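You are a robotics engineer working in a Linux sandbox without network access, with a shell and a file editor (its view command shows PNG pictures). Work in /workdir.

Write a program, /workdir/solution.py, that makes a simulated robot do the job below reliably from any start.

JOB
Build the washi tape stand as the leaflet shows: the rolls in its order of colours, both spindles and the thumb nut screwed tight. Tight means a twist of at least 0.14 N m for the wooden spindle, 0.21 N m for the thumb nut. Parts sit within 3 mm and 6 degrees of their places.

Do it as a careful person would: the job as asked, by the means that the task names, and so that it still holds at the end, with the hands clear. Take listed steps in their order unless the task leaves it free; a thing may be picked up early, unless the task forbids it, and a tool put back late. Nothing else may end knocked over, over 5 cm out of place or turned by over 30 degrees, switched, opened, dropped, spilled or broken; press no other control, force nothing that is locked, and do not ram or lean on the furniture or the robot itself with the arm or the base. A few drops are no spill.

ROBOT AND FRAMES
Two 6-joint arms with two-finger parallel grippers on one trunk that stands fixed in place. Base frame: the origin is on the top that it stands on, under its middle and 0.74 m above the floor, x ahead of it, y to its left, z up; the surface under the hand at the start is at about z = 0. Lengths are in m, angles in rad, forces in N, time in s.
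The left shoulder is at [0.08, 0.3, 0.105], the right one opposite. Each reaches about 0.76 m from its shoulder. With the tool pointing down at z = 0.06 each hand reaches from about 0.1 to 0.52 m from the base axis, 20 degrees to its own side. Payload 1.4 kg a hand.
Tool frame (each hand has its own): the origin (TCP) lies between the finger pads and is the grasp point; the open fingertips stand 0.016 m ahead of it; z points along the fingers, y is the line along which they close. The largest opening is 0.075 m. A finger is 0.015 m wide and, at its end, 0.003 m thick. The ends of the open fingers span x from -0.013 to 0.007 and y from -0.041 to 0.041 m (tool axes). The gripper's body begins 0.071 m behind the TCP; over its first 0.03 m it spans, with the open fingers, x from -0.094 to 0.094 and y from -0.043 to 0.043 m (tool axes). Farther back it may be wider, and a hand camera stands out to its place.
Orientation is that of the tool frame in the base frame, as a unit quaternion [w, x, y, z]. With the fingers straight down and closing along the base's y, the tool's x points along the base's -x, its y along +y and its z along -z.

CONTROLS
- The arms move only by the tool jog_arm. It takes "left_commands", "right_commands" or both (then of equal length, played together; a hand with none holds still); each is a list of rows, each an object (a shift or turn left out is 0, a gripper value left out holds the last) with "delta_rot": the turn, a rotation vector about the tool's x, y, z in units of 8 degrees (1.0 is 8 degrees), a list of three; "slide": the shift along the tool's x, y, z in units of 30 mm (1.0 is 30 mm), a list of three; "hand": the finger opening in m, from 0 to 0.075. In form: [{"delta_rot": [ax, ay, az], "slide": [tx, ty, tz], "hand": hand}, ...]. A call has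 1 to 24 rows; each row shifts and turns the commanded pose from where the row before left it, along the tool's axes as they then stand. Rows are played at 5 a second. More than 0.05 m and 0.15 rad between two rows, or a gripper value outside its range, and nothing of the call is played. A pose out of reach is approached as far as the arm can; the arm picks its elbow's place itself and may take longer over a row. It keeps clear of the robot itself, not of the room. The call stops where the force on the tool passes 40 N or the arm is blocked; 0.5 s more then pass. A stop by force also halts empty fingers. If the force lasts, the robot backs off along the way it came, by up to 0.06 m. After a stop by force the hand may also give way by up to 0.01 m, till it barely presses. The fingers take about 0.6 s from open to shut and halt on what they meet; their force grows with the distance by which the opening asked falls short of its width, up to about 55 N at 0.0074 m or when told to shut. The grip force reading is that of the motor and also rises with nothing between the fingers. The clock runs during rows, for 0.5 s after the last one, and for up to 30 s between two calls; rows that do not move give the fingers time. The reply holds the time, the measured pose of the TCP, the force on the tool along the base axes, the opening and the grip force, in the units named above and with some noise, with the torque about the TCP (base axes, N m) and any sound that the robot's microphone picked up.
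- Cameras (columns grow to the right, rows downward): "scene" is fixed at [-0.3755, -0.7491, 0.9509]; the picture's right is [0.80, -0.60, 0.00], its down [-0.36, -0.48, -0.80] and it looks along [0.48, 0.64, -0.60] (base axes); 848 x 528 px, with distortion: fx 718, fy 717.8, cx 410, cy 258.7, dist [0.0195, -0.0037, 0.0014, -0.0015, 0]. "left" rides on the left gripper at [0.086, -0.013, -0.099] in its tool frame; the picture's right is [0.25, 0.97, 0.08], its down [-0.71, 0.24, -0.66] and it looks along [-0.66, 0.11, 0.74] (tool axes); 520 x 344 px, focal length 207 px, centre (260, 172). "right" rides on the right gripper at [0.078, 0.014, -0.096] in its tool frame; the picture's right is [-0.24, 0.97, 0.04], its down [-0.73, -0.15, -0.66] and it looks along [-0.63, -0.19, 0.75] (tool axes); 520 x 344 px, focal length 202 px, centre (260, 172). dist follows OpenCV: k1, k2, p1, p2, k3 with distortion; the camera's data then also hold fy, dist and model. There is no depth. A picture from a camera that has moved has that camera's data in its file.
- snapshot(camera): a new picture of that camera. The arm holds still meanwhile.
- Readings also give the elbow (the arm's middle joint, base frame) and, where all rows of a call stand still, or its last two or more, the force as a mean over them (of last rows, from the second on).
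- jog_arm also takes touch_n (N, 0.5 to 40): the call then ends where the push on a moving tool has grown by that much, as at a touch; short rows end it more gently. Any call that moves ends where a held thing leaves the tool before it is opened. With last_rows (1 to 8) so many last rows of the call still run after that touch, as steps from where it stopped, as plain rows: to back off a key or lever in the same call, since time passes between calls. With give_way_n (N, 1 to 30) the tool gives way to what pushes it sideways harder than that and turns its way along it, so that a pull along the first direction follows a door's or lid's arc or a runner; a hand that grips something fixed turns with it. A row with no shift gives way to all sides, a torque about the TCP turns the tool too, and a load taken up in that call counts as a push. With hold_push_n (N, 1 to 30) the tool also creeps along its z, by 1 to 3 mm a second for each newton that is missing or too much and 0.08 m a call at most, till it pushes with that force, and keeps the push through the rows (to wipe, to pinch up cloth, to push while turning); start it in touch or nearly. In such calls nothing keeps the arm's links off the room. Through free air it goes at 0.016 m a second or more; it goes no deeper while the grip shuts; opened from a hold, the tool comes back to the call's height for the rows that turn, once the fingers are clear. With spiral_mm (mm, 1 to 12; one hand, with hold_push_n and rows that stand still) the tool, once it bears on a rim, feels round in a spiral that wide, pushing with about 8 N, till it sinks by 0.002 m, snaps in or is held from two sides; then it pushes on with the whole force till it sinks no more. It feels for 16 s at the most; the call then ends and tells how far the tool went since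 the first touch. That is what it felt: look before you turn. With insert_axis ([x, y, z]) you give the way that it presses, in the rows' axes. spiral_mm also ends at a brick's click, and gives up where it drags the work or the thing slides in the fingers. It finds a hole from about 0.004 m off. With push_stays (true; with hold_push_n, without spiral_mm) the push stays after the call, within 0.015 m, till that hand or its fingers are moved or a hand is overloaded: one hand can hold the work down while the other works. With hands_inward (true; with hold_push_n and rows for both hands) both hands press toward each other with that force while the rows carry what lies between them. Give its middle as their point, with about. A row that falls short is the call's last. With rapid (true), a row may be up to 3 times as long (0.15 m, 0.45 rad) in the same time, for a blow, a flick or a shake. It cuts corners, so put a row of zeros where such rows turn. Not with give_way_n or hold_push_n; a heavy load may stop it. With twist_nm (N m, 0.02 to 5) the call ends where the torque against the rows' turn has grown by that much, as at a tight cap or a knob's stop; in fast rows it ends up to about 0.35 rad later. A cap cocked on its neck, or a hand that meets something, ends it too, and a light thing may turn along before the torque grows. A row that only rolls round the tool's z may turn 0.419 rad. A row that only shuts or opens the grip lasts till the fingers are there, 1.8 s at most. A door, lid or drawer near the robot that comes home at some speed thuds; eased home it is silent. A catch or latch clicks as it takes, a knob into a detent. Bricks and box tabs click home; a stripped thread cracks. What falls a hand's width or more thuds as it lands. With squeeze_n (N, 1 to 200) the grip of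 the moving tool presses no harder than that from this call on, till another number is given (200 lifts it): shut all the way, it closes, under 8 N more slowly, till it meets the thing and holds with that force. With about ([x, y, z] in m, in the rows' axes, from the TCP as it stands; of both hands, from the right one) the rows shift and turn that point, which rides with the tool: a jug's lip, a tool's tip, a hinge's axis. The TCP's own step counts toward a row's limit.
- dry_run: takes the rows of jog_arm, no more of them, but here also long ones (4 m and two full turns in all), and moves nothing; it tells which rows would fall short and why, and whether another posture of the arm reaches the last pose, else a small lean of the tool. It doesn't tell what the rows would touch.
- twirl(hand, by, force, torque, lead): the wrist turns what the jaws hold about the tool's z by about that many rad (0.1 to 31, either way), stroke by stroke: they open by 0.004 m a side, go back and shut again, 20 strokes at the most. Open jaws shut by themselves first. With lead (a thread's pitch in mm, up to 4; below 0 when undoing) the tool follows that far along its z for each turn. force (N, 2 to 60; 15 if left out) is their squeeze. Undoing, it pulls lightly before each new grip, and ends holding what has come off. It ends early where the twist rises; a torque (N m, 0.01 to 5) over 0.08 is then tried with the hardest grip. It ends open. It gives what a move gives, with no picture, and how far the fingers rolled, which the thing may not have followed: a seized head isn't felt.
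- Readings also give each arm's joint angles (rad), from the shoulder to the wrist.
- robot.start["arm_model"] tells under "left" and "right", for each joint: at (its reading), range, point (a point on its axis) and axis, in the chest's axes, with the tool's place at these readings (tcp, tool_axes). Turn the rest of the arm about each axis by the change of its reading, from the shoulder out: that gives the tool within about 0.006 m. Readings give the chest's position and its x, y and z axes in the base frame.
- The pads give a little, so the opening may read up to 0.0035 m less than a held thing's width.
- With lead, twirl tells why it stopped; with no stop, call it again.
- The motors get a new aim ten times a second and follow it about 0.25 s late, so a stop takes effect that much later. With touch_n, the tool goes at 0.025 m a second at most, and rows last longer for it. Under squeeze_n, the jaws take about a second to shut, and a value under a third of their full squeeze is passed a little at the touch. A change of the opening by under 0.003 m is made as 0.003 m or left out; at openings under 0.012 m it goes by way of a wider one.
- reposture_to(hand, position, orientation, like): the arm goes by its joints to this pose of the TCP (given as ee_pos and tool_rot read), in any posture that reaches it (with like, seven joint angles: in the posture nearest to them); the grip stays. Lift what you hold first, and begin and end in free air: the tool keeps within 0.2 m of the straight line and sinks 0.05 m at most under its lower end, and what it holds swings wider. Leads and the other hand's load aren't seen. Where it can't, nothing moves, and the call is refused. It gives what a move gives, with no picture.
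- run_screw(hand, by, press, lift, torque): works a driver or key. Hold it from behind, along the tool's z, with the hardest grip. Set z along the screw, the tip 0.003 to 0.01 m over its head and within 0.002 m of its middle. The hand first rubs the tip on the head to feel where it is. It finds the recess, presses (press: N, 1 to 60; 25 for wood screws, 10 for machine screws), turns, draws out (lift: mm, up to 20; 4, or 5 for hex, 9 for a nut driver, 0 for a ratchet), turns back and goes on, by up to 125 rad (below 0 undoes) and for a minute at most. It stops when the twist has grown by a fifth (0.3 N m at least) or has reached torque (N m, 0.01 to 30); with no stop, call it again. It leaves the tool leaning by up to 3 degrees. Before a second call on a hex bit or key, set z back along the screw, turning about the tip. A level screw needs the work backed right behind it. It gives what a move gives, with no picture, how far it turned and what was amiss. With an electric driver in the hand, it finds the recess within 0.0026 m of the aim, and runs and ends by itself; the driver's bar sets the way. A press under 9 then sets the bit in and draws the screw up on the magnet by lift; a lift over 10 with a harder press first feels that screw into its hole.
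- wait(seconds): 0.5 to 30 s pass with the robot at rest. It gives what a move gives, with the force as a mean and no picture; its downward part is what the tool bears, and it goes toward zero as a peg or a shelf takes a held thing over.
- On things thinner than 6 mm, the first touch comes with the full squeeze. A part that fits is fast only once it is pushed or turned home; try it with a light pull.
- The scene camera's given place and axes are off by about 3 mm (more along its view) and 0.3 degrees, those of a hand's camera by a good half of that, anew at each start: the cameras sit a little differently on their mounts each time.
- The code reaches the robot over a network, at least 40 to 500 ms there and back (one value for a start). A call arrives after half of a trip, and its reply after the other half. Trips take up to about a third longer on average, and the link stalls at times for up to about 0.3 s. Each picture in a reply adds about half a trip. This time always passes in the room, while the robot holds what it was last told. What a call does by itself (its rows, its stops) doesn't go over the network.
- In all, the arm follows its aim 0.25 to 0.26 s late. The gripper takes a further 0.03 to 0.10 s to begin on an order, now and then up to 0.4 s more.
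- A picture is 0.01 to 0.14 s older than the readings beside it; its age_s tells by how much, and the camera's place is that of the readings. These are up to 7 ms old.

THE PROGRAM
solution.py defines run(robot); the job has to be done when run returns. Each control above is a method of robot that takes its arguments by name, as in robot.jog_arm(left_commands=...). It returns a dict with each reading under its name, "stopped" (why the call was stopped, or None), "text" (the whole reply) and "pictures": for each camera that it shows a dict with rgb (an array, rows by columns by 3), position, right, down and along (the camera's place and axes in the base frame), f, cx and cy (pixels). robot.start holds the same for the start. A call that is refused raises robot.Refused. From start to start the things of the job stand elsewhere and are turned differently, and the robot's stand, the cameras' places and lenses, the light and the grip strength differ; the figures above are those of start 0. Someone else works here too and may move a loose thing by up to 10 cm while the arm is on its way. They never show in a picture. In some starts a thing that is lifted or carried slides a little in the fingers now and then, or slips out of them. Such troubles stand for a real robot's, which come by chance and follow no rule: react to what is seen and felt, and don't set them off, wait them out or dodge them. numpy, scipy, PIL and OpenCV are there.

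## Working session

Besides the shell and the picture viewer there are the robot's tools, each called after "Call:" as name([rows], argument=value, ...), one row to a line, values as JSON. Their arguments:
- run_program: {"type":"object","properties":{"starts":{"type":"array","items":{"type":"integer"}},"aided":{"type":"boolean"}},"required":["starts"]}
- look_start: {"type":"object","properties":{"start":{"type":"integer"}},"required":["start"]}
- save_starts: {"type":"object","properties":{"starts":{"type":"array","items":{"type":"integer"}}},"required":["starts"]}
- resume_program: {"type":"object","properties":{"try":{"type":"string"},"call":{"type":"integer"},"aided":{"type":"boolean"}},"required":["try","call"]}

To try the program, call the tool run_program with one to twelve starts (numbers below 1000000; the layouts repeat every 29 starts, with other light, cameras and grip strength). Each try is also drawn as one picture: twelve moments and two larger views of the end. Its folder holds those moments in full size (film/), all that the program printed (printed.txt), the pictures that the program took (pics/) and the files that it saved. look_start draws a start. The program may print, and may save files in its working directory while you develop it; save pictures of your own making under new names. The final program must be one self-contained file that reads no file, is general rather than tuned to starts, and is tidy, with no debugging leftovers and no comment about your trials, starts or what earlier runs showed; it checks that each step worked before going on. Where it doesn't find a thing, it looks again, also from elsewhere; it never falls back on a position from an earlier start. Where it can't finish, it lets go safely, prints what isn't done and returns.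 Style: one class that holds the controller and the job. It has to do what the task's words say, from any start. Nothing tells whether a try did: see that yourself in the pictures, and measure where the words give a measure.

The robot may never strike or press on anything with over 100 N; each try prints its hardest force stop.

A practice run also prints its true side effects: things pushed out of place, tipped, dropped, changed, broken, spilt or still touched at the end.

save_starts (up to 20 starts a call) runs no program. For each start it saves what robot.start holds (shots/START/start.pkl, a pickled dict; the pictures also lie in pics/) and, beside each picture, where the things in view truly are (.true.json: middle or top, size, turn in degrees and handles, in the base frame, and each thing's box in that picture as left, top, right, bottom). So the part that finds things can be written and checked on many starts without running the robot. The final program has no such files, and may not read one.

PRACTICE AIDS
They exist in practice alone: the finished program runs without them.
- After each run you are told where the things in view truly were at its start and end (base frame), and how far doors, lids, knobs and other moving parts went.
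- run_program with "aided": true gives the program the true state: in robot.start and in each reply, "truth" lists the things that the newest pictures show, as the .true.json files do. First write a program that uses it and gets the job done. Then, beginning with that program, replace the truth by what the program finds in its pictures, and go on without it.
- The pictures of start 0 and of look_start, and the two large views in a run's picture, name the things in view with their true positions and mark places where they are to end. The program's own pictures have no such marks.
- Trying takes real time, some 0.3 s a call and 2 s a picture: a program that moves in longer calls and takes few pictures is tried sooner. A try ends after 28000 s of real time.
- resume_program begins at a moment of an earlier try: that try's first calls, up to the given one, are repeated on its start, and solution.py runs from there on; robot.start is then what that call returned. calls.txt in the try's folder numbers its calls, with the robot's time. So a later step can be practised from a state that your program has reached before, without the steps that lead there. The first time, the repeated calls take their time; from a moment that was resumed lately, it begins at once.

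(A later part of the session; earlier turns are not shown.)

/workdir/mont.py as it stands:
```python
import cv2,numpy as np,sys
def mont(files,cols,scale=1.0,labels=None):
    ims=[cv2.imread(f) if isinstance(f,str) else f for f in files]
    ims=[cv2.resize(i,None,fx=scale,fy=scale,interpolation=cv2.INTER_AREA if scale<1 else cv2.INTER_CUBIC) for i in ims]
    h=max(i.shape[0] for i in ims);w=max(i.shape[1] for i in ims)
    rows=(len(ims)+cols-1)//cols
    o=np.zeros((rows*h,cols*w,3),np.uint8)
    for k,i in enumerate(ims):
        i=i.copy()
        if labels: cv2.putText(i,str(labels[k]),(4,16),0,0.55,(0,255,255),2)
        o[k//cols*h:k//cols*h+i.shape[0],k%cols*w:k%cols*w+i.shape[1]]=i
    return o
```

View /workdir/tmp/lay.png

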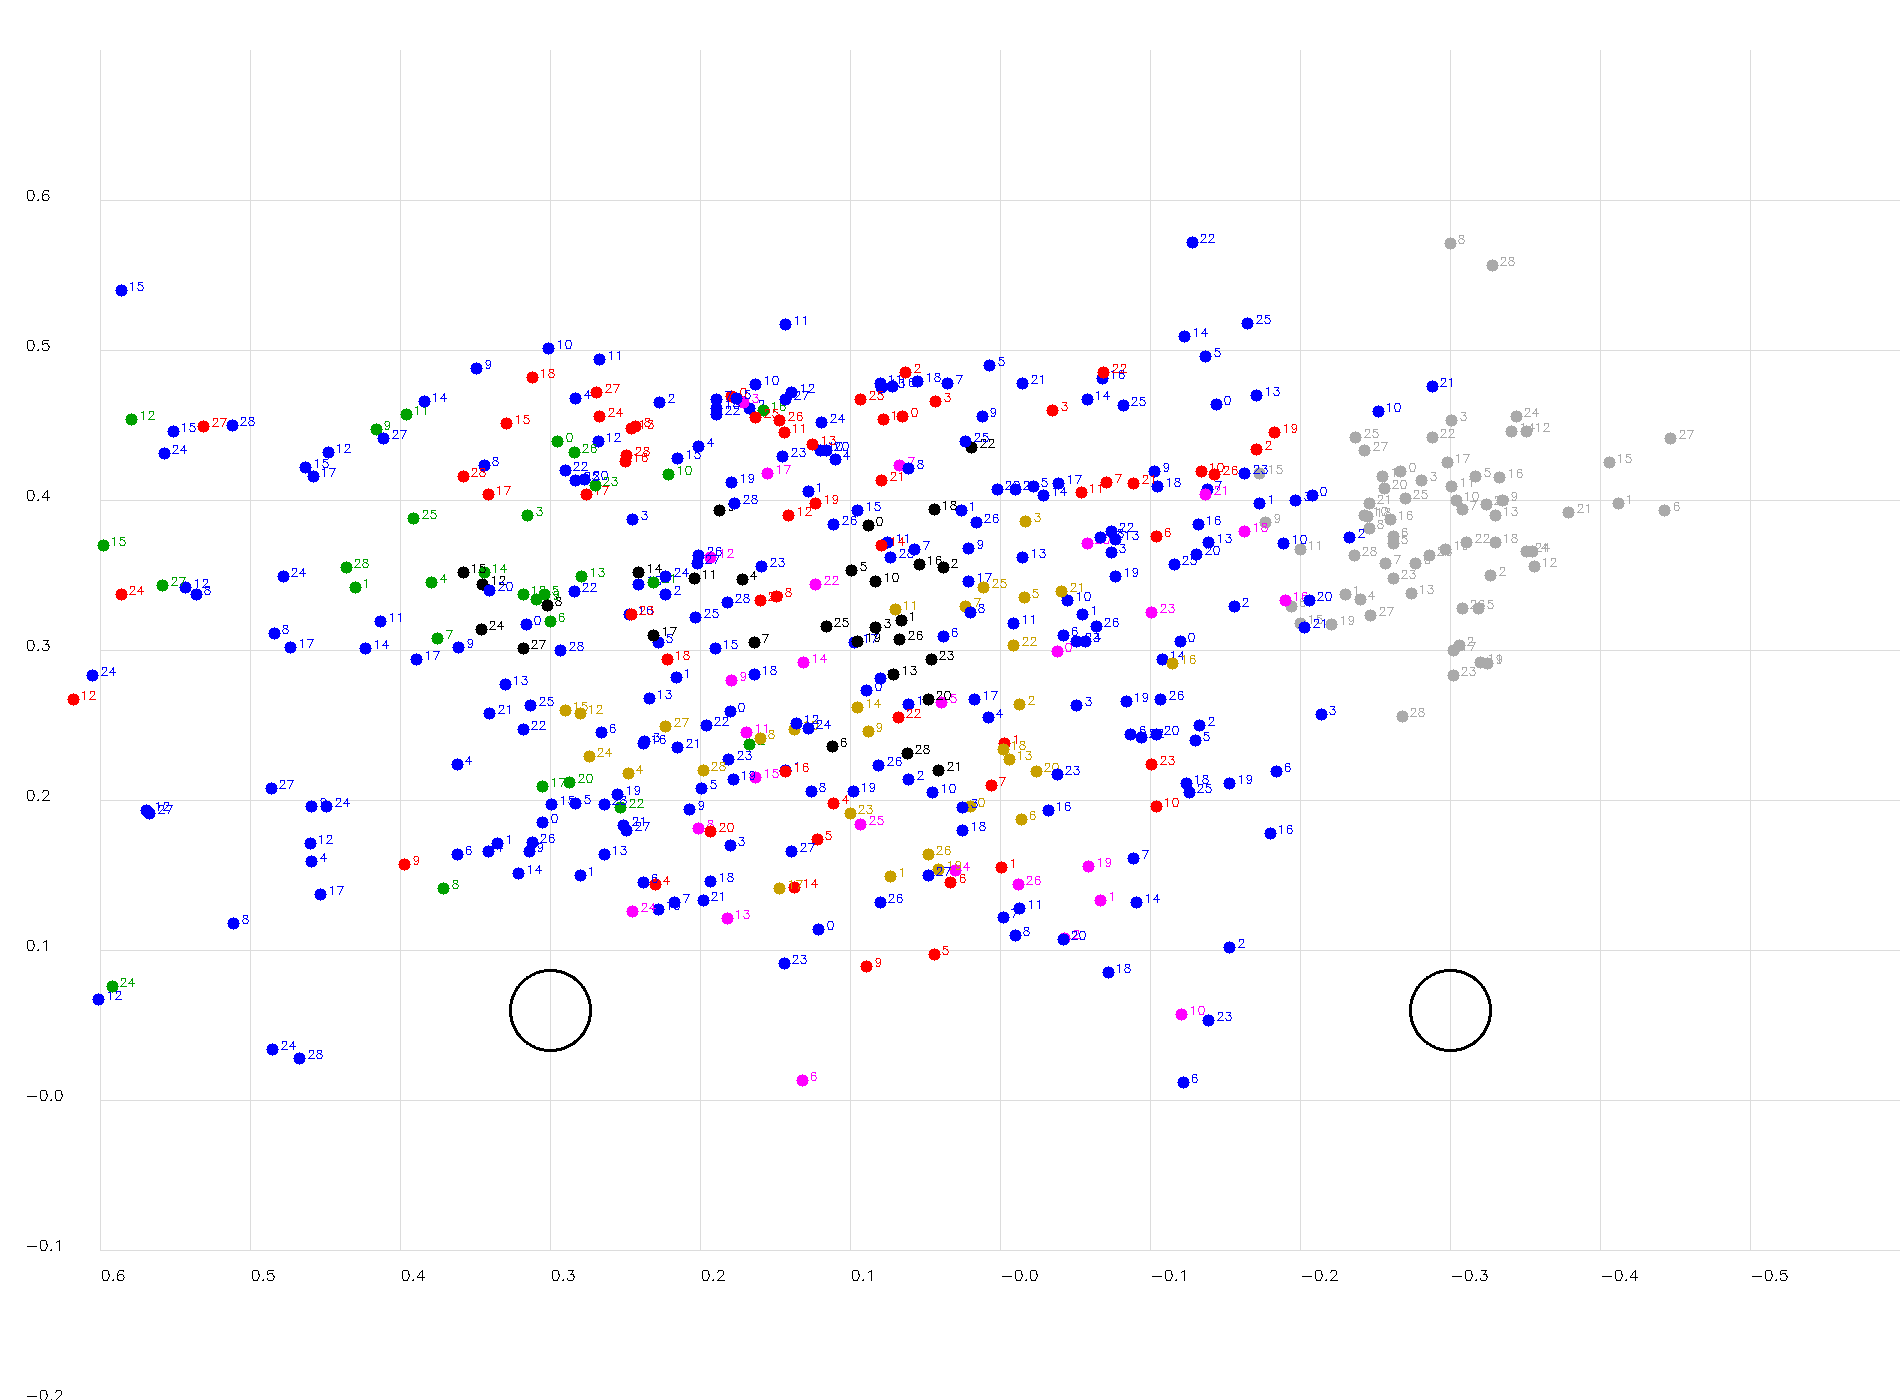

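View /workdir/tmp/m2.png

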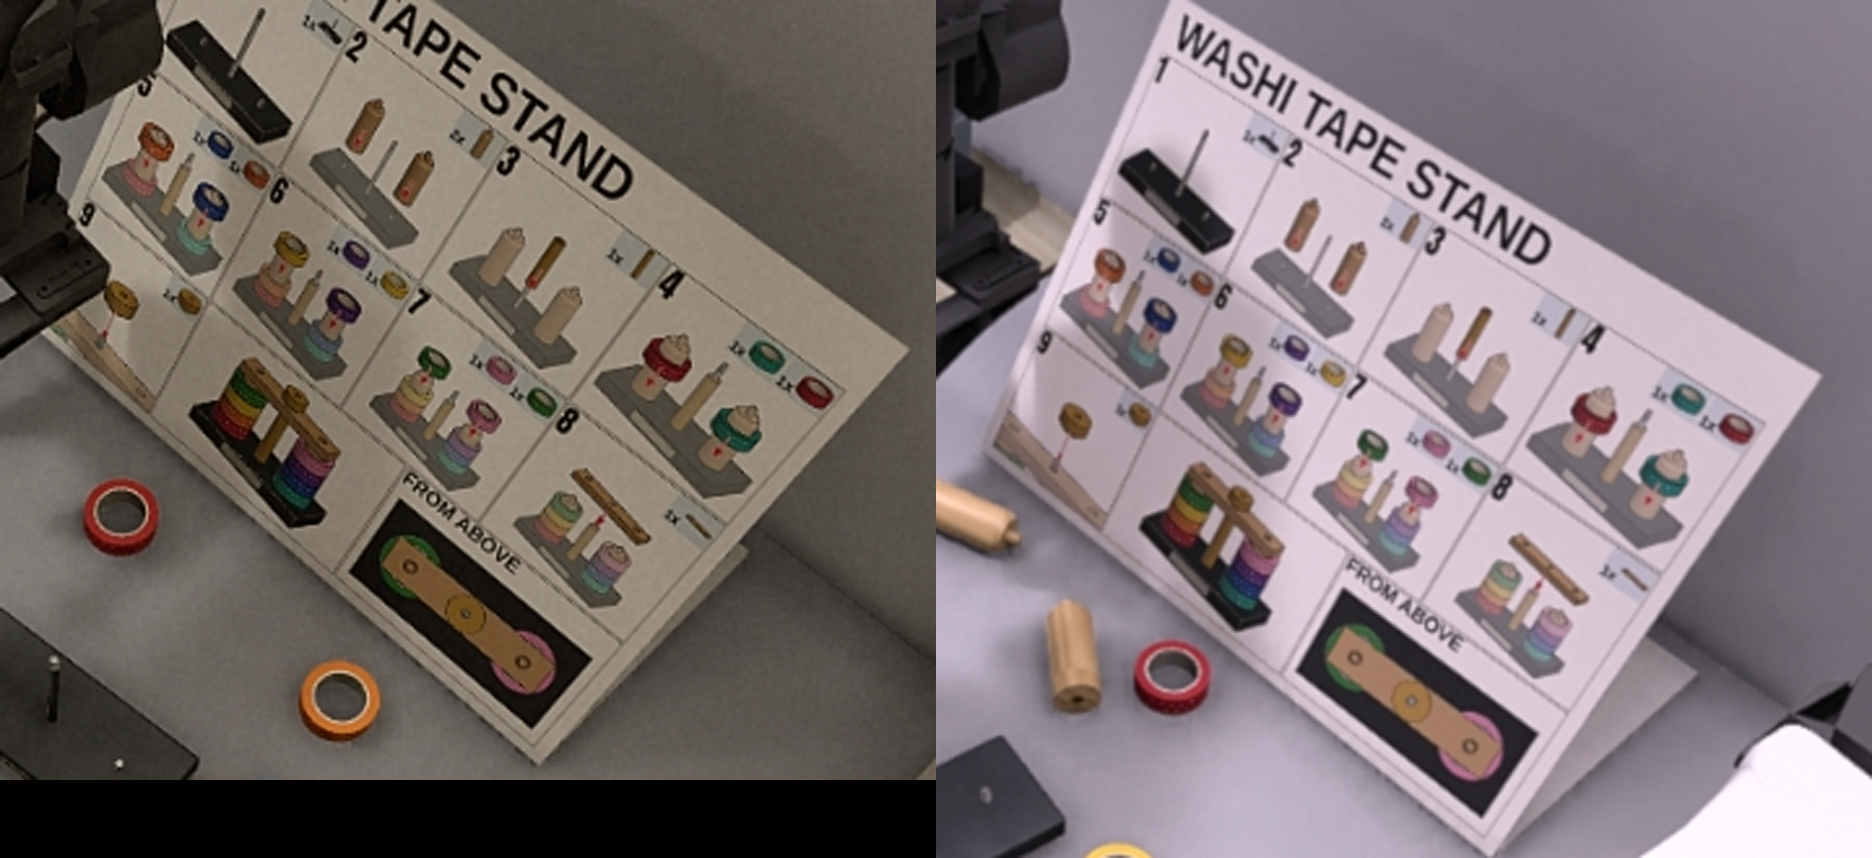

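```bash
cd /workdir && python3 -c "
from mont import *
import pickle
ims=[]
for i in [4,5,7,11,12,14,22,25,32,33,34,27]:
    s=pickle.load(open(f'shots/{i}/start.pkl','rb'));p=s['pictures']['scene']
    X=np.array(s['left_ee_pos'])+[0,0,0.08]-p['position']
    u=p['f']*X@p['right']/(X@p['along'])+p['cx'];v=p['f']*X@p['down']/(X@p['along'])+p['cy']
    im=cv2.getRectSubPix(p['rgb'][...,::-1].copy(),(200,200),(u,v))
    im=(255*(im/255.)**0.6).astype(np.uint8)
    ims.append(im)
cv2.imwrite('tmp/m2.jpg',mont(ims,4,2.3))
cv2.imwrite('tmp/m3.jpg',mont([f'shots/{i}/pics/000_left.png' for i in [8,12,15,17,24,27]],2,1.6))
"
```

```text
(no output)
```

View /workdir/tmp/m2.jpg

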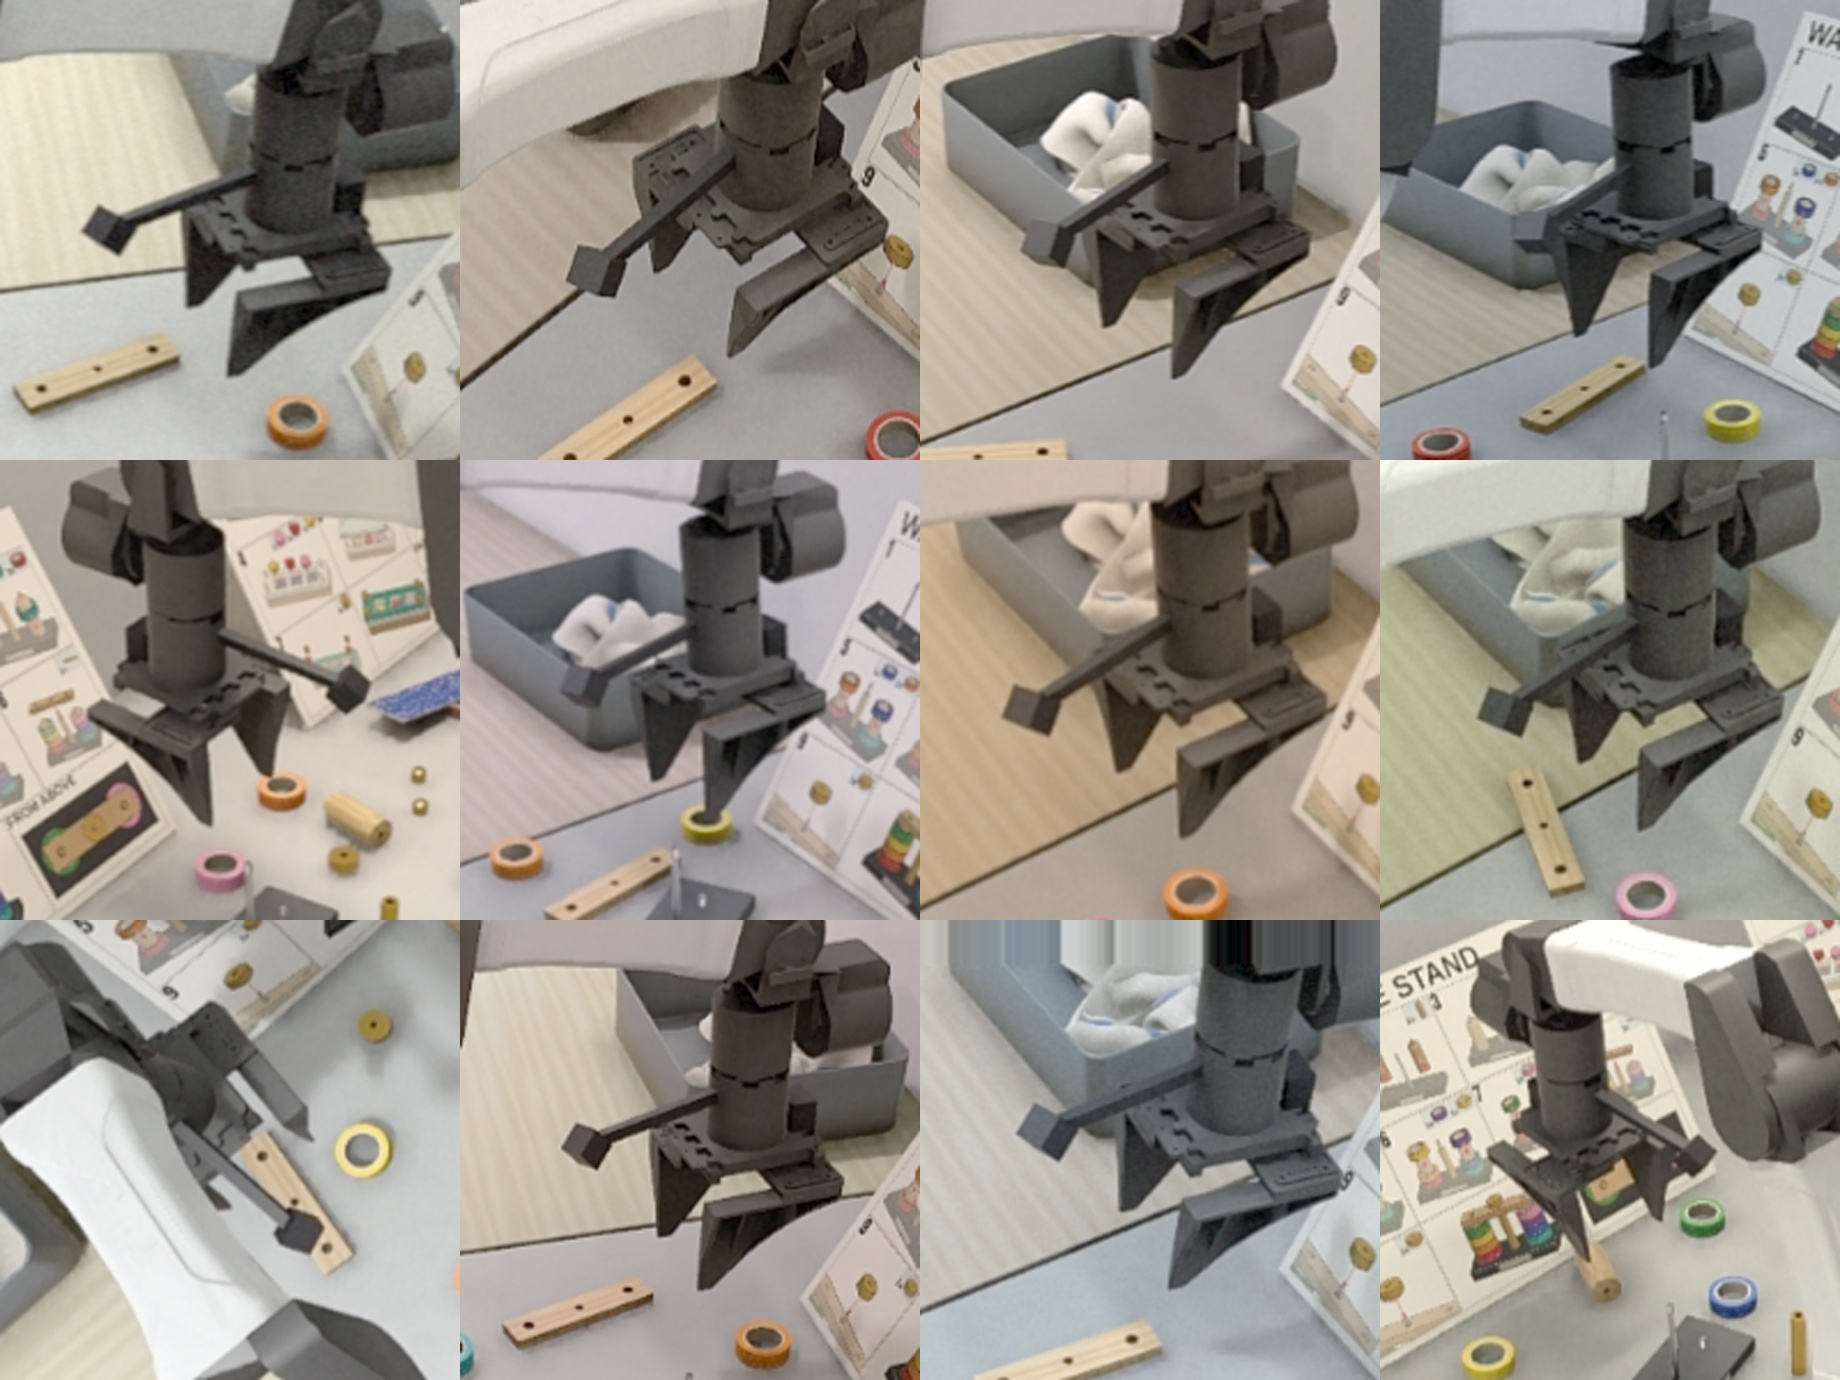

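View /workdir/tmp/m3.jpg

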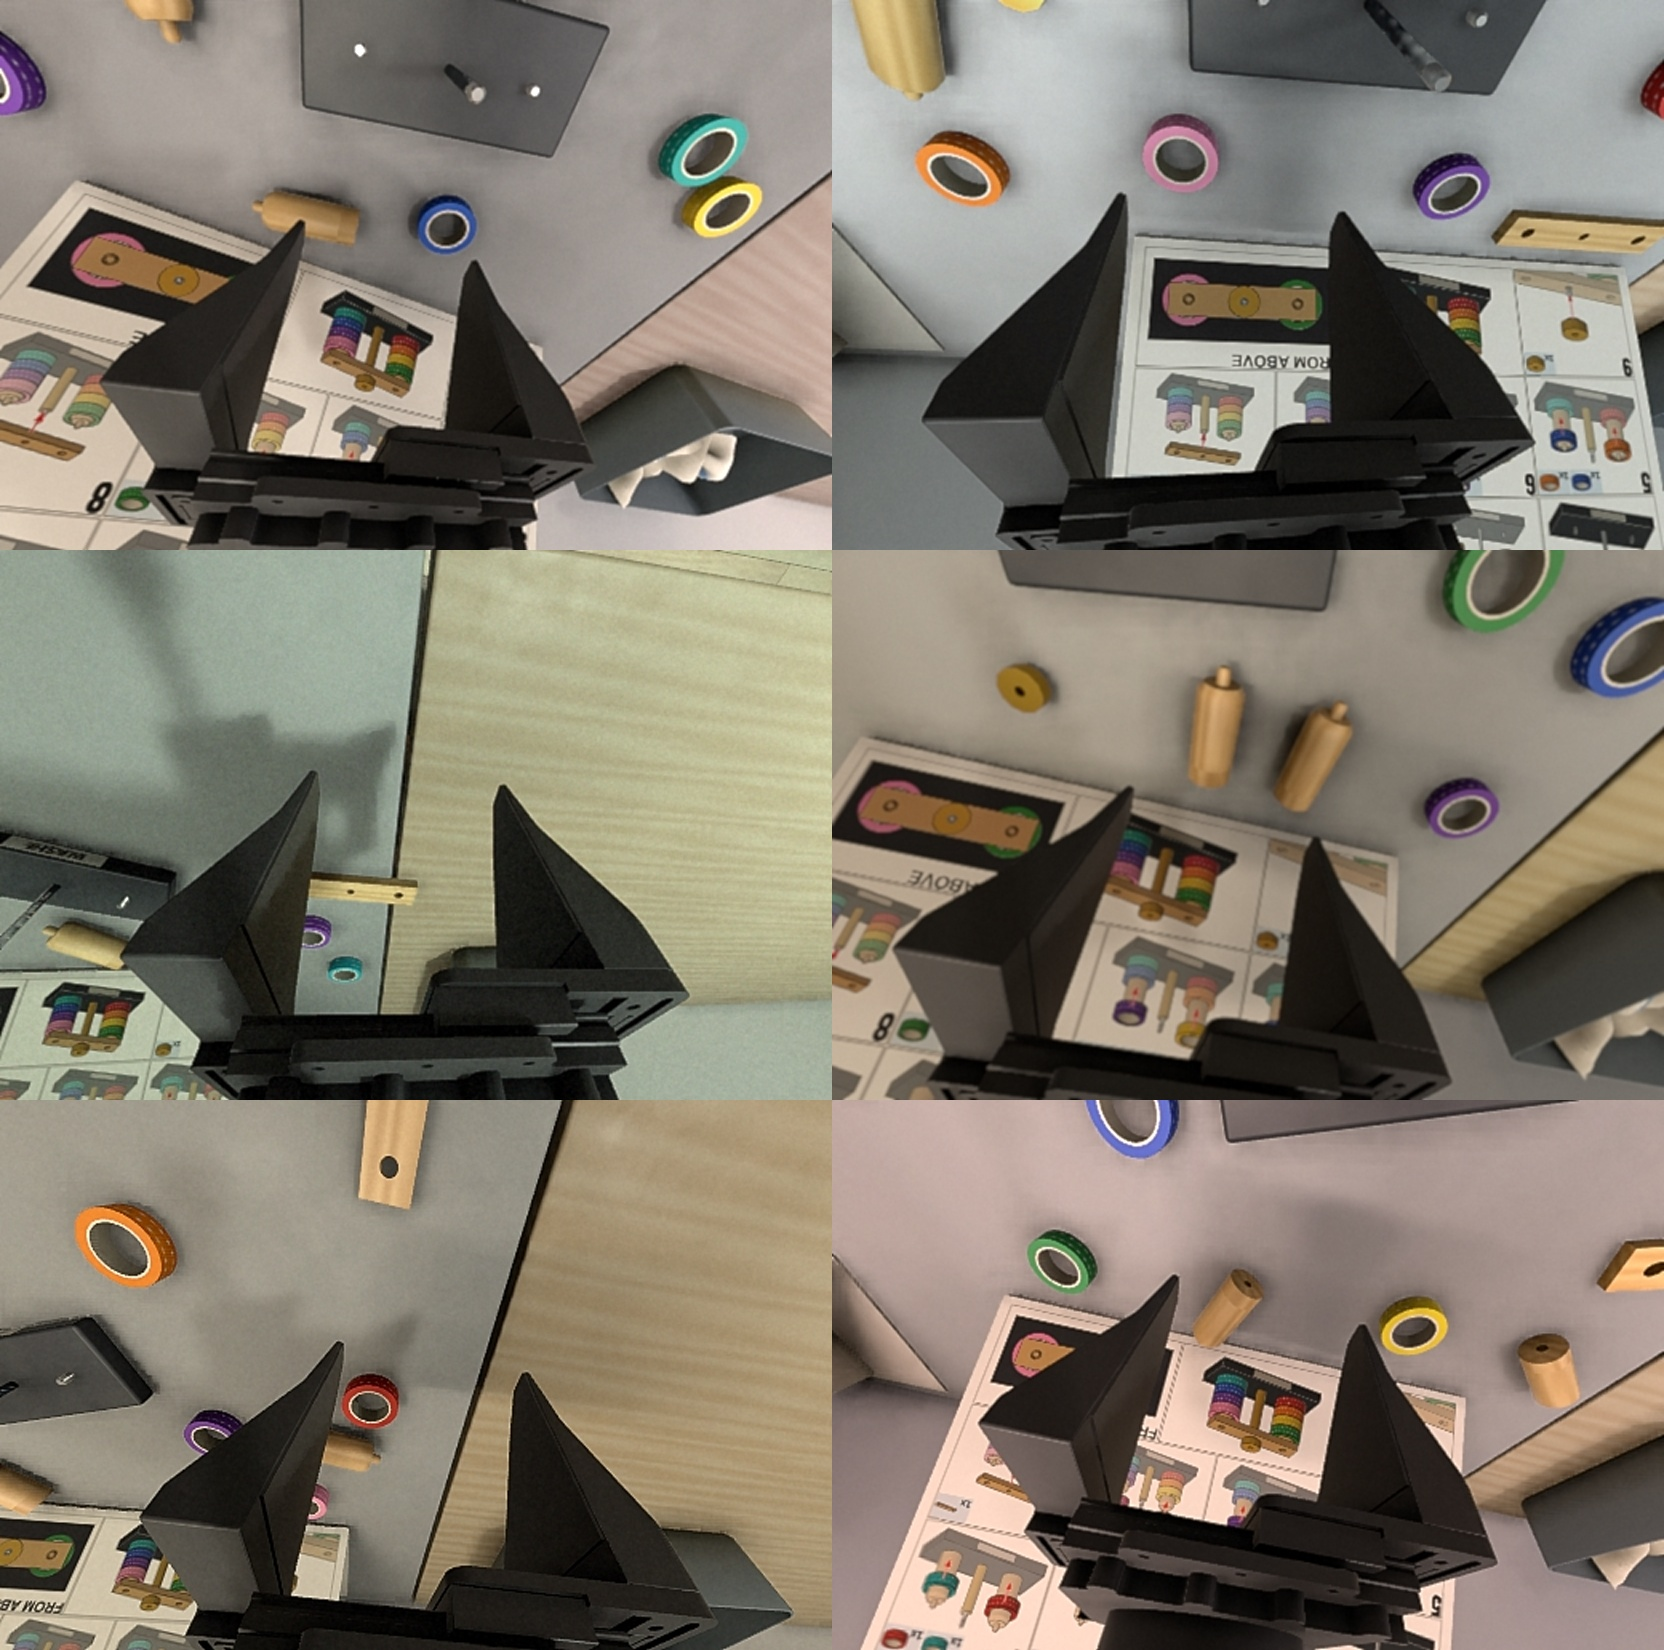

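```bash
cd /workdir && cat > solution.py <<'E'
import numpy as np, pickle, time, os
from scipy.spatial.transform import Rotation as Rot
np.set_printoptions(precision=4,suppress=True,linewidth=200)
def q2R(q): return Rot.from_quat([q[1],q[2],q[3],q[0]]).as_matrix()
def run(robot):
    log=[robot.start]
    def call(name,**k):
        t=time.time()
        r=getattr(robot,name)(**k)
        log.append(r)
        print(name,'wall %.2f'%(time.time()-t),{a:r.get(a) for a in ['time','stopped','left_ee_pos','left_tool_rot','left_wrist_force','left_moment','left_finger_gap','left_joint angles']},list(r.get('pictures',{}).keys()))
        return r
    print(robot.start.keys())
    r=call('jog_arm',left_commands=[{'slide':[0,0,0]}])
    print(r['text']); print(r.keys())
    r=call('jog_arm',left_commands=[{'slide':[0,0,0]}])
    r=call('jog_arm',left_commands=[{'slide':[1,0,0]}]*3)
    r=call('jog_arm',left_commands=[{'slide':[0,0,0]}])
    r=call('jog_arm',left_commands=[{'slide':[0,0,0]}])
    for i in range(6): r=call('jog_arm',left_commands=[{'slide':[-1/30,0,0]}])
    for i in range(6): r=call('jog_arm',left_commands=[{'slide':[0,1/30,0]}])
    for i in range(6): r=call('jog_arm',left_commands=[{'slide':[0,-1/30,0]}])
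    for i in range(6): r=call('jog_arm',left_commands=[{'slide':[0,0,1/30]}])
    r=call('jog_arm',left_commands=[{'slide':[0,-1,0]}]*3)
    r=call('wait',seconds=1)
    print(r['text'])
    r=call('snapshot',camera='left')
    print(r['text']); print(r.keys()); print(r.get('truth'))
    r=call('snapshot',camera='scene')
    r=call('dry_run',left_commands=[{'slide':[0,0,-3]}]*3)
    print(r['text']); print(r.keys())
    r=call('twirl',hand='left',by=3.0)
    print(r['text']); print(r.keys())
    pickle.dump(log,open('log.pkl','wb'))
E
```

```text
(no output)
```

Call:
run_program(starts=[0], aided=true)

```text
start 0: the program ran to its end; ended at 33 s after 35 calls; force stops 0; side effects: none; picture: runs/004_start0/film.png
truly, at the start (base frame, m): iron stand base middle [0.383, 0.088, 0.051], turned -91.0 degrees; brass tube middle [0.196, 0.02, 0.032], turned -101.0 degrees; red dotty washi roll middle [0.306, -0.12, 0.007], turned -158.0 degrees; orange dotty washi roll middle [0.259, 0.18, 0.007], turned 52.0 degrees; yellow dotty washi roll middle [0.464, -0.144, 0.007], turned -161.0 degrees; green dotty washi roll middle [0.273, 0.089, 0.007], turned -131.0 degrees; teal dotty washi roll middle [0.317, 0.316, 0.007], turned 39.0 degrees; blue dotty washi roll middle [0.185, 0.305, 0.007], turned 26.0 degrees; purple dotty washi roll middle [0.403, -0.208, 0.007], turned -76.0 degrees; pink dotty washi roll middle [0.114, 0.121, 0.007], turned 125.0 degrees; keeper bar middle [0.439, 0.295, 0.005], turned -133.0 degrees; wooden spindle middle [0.469, 0.179, 0.014], turned -38.0 degrees; wooden spindle middle [0.456, 0.065, 0.014], turned -75.0 degrees; thumb nut middle [0.299, -0.038, 0.007], turned 114.0 degrees; brass press cap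 middle [0.419, -0.267, 0.006], turned 86.0 degrees; brass press cap middle [0.358, -0.277, 0.006], turned 116.0 degrees
truly, at the end (base frame, m): iron stand base middle [0.383, 0.088, 0.051], turned -91.0 degrees; brass tube middle [0.196, 0.02, 0.032], turned -101.0 degrees; red dotty washi roll middle [0.306, -0.12, 0.007], turned -158.0 degrees; orange dotty washi roll middle [0.259, 0.18, 0.007], turned 52.0 degrees; yellow dotty washi roll middle [0.464, -0.144, 0.007], turned -161.0 degrees; green dotty washi roll middle [0.273, 0.089, 0.007], turned -131.0 degrees; teal dotty washi roll middle [0.317, 0.316, 0.007], turned 39.0 degrees; blue dotty washi roll middle [0.185, 0.305, 0.007], turned 26.0 degrees; purple dotty washi roll middle [0.403, -0.208, 0.007], turned -76.0 degrees; pink dotty washi roll middle [0.114, 0.121, 0.007], turned 125.0 degrees; keeper bar middle [0.439, 0.295, 0.005], turned -133.0 degrees; wooden spindle middle [0.469, 0.179, 0.014], turned -38.0 degrees; wooden spindle middle [0.456, 0.065, 0.014], turned -75.0 degrees; thumb nut middle [0.299, -0.038, 0.007], turned 114.0 degrees; brass press cap middle [0.419, -0.267, 0.006], turned 86.0 degrees; brass press cap middle [0.358, -0.277, 0.006], turned 116.0 degrees
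 86.0, 'tilt': 0, 'foot_top_z': [0.0, 0.013]}, {'name': 'brass press cap', 'centre': [0.358, -0.277, 0.006], 'size': [0.014, 0.014, 0.013], 'yaw': 116.0, 'tilt': 0, 'foot_top_z': [0.0, 0.013]}]
snapshot wall 0.94 {'time': None, 'stopped': None, 'left_ee_pos': None, 'left_tool_rot': None, 'left_wrist_force': None, 'left_moment': None, 'left_finger_gap': None, 'left_joint angles': None} ['scene']
dry_run wall 0.17 {'time': None, 'stopped': None, 'left_ee_pos': None, 'left_tool_rot': None, 'left_wrist_force': None, 'left_moment': None, 'left_finger_gap': None, 'left_joint angles': None} []
left hand would fall short: row 1, 2, 3 (row 1: joint 4 at its end (1 is at the shoulder); short by 0.024 m and 0.0 rad; no clear posture reaches the last pose from here)
dict_keys(['stopped', 'text', 'left hand would fall short', 'truth', 'pictures'])
twirl wall 4.52 {'time': 33.3, 'stopped': 'the jaws are shut, and hold nothing', 'left_ee_pos': [0.3113, 0.2064, 0.1083], 'left_tool_rot': [-0.008, -0.002, 1.0, -0.004], 'left_wrist_force': [-0.8, 0.1, -0.2], 'left_moment': [0.0, -0.01, -0.02], 'left_finger_gap': 0.0, 'left_joint angles': [0.3, 0.157, 0.0, 1.726, 1.272, 1.559, 0.304]} []
time: 33.3
left_ee_pos: [0.3113, 0.2064, 0.1083]
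left_tool_rot: [-0.008, -0.002, 1.0, -0.004]
left_wrist_force: [-0.8, 0.1, -0.2]
left_mean force: [-0.9, 0.3, -0.52]
left_moment: [0.0, -0.01, -0.02]
left_finger_gap: 0.0
left_finger_force: 0.0
left_joint angles: [0.3, 0.157, 0.0, 1.726, 1.272, 1.559, 0.304]
left_elbow: [0.118, 0.2819, 0.366]
right_ee_pos: [0.4009, -0.2948, 0.1194]
right_tool_rot: [-0.005, -0.009, 1.0, 0.005]
right_wrist_force: [0.3, -0.5, 0.7]
right_mean force: [0.07, 0.04, 0.1]
right_moment: [0.0, -0.04, 0.0]
right_finger_gap: 0.075
right_finger_force: 0.0
right_joint angles: [0.01, 0.454, 0.0, 1.29, 1.408, 1.56, -0.007]
right_elbow: [0.1958, -0.299, 0.342]
chest position: [0.0001, 0.0, 0.1049]
chest axes: [[1.0, 0.0, 0.0], [0.0, 1.0, 0.0], [0.0, 0.0, 1.0]]
fingers rolled: 0.0
strokes: 0
stopped: the jaws are shut, and hold nothing
dict_keys(['stopped', 'text', 'time', 'left_ee_pos', 'left_tool_rot', 'left_wrist_force', 'left_mean force', 'left_moment', 'left_finger_gap', 'left_finger_force', 'left_joint angles', 'left_elbow', 'right_ee_pos', 'right_tool_rot', 'right_wrist_force', 'right_mean force', 'right_moment', 'right_finger_gap', 'right_finger_force', 'right_joint angles', 'right_elbow', 'chest position', 'chest axes', 'fingers rolled', 'strokes', 'truth', 'pictures'])
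```

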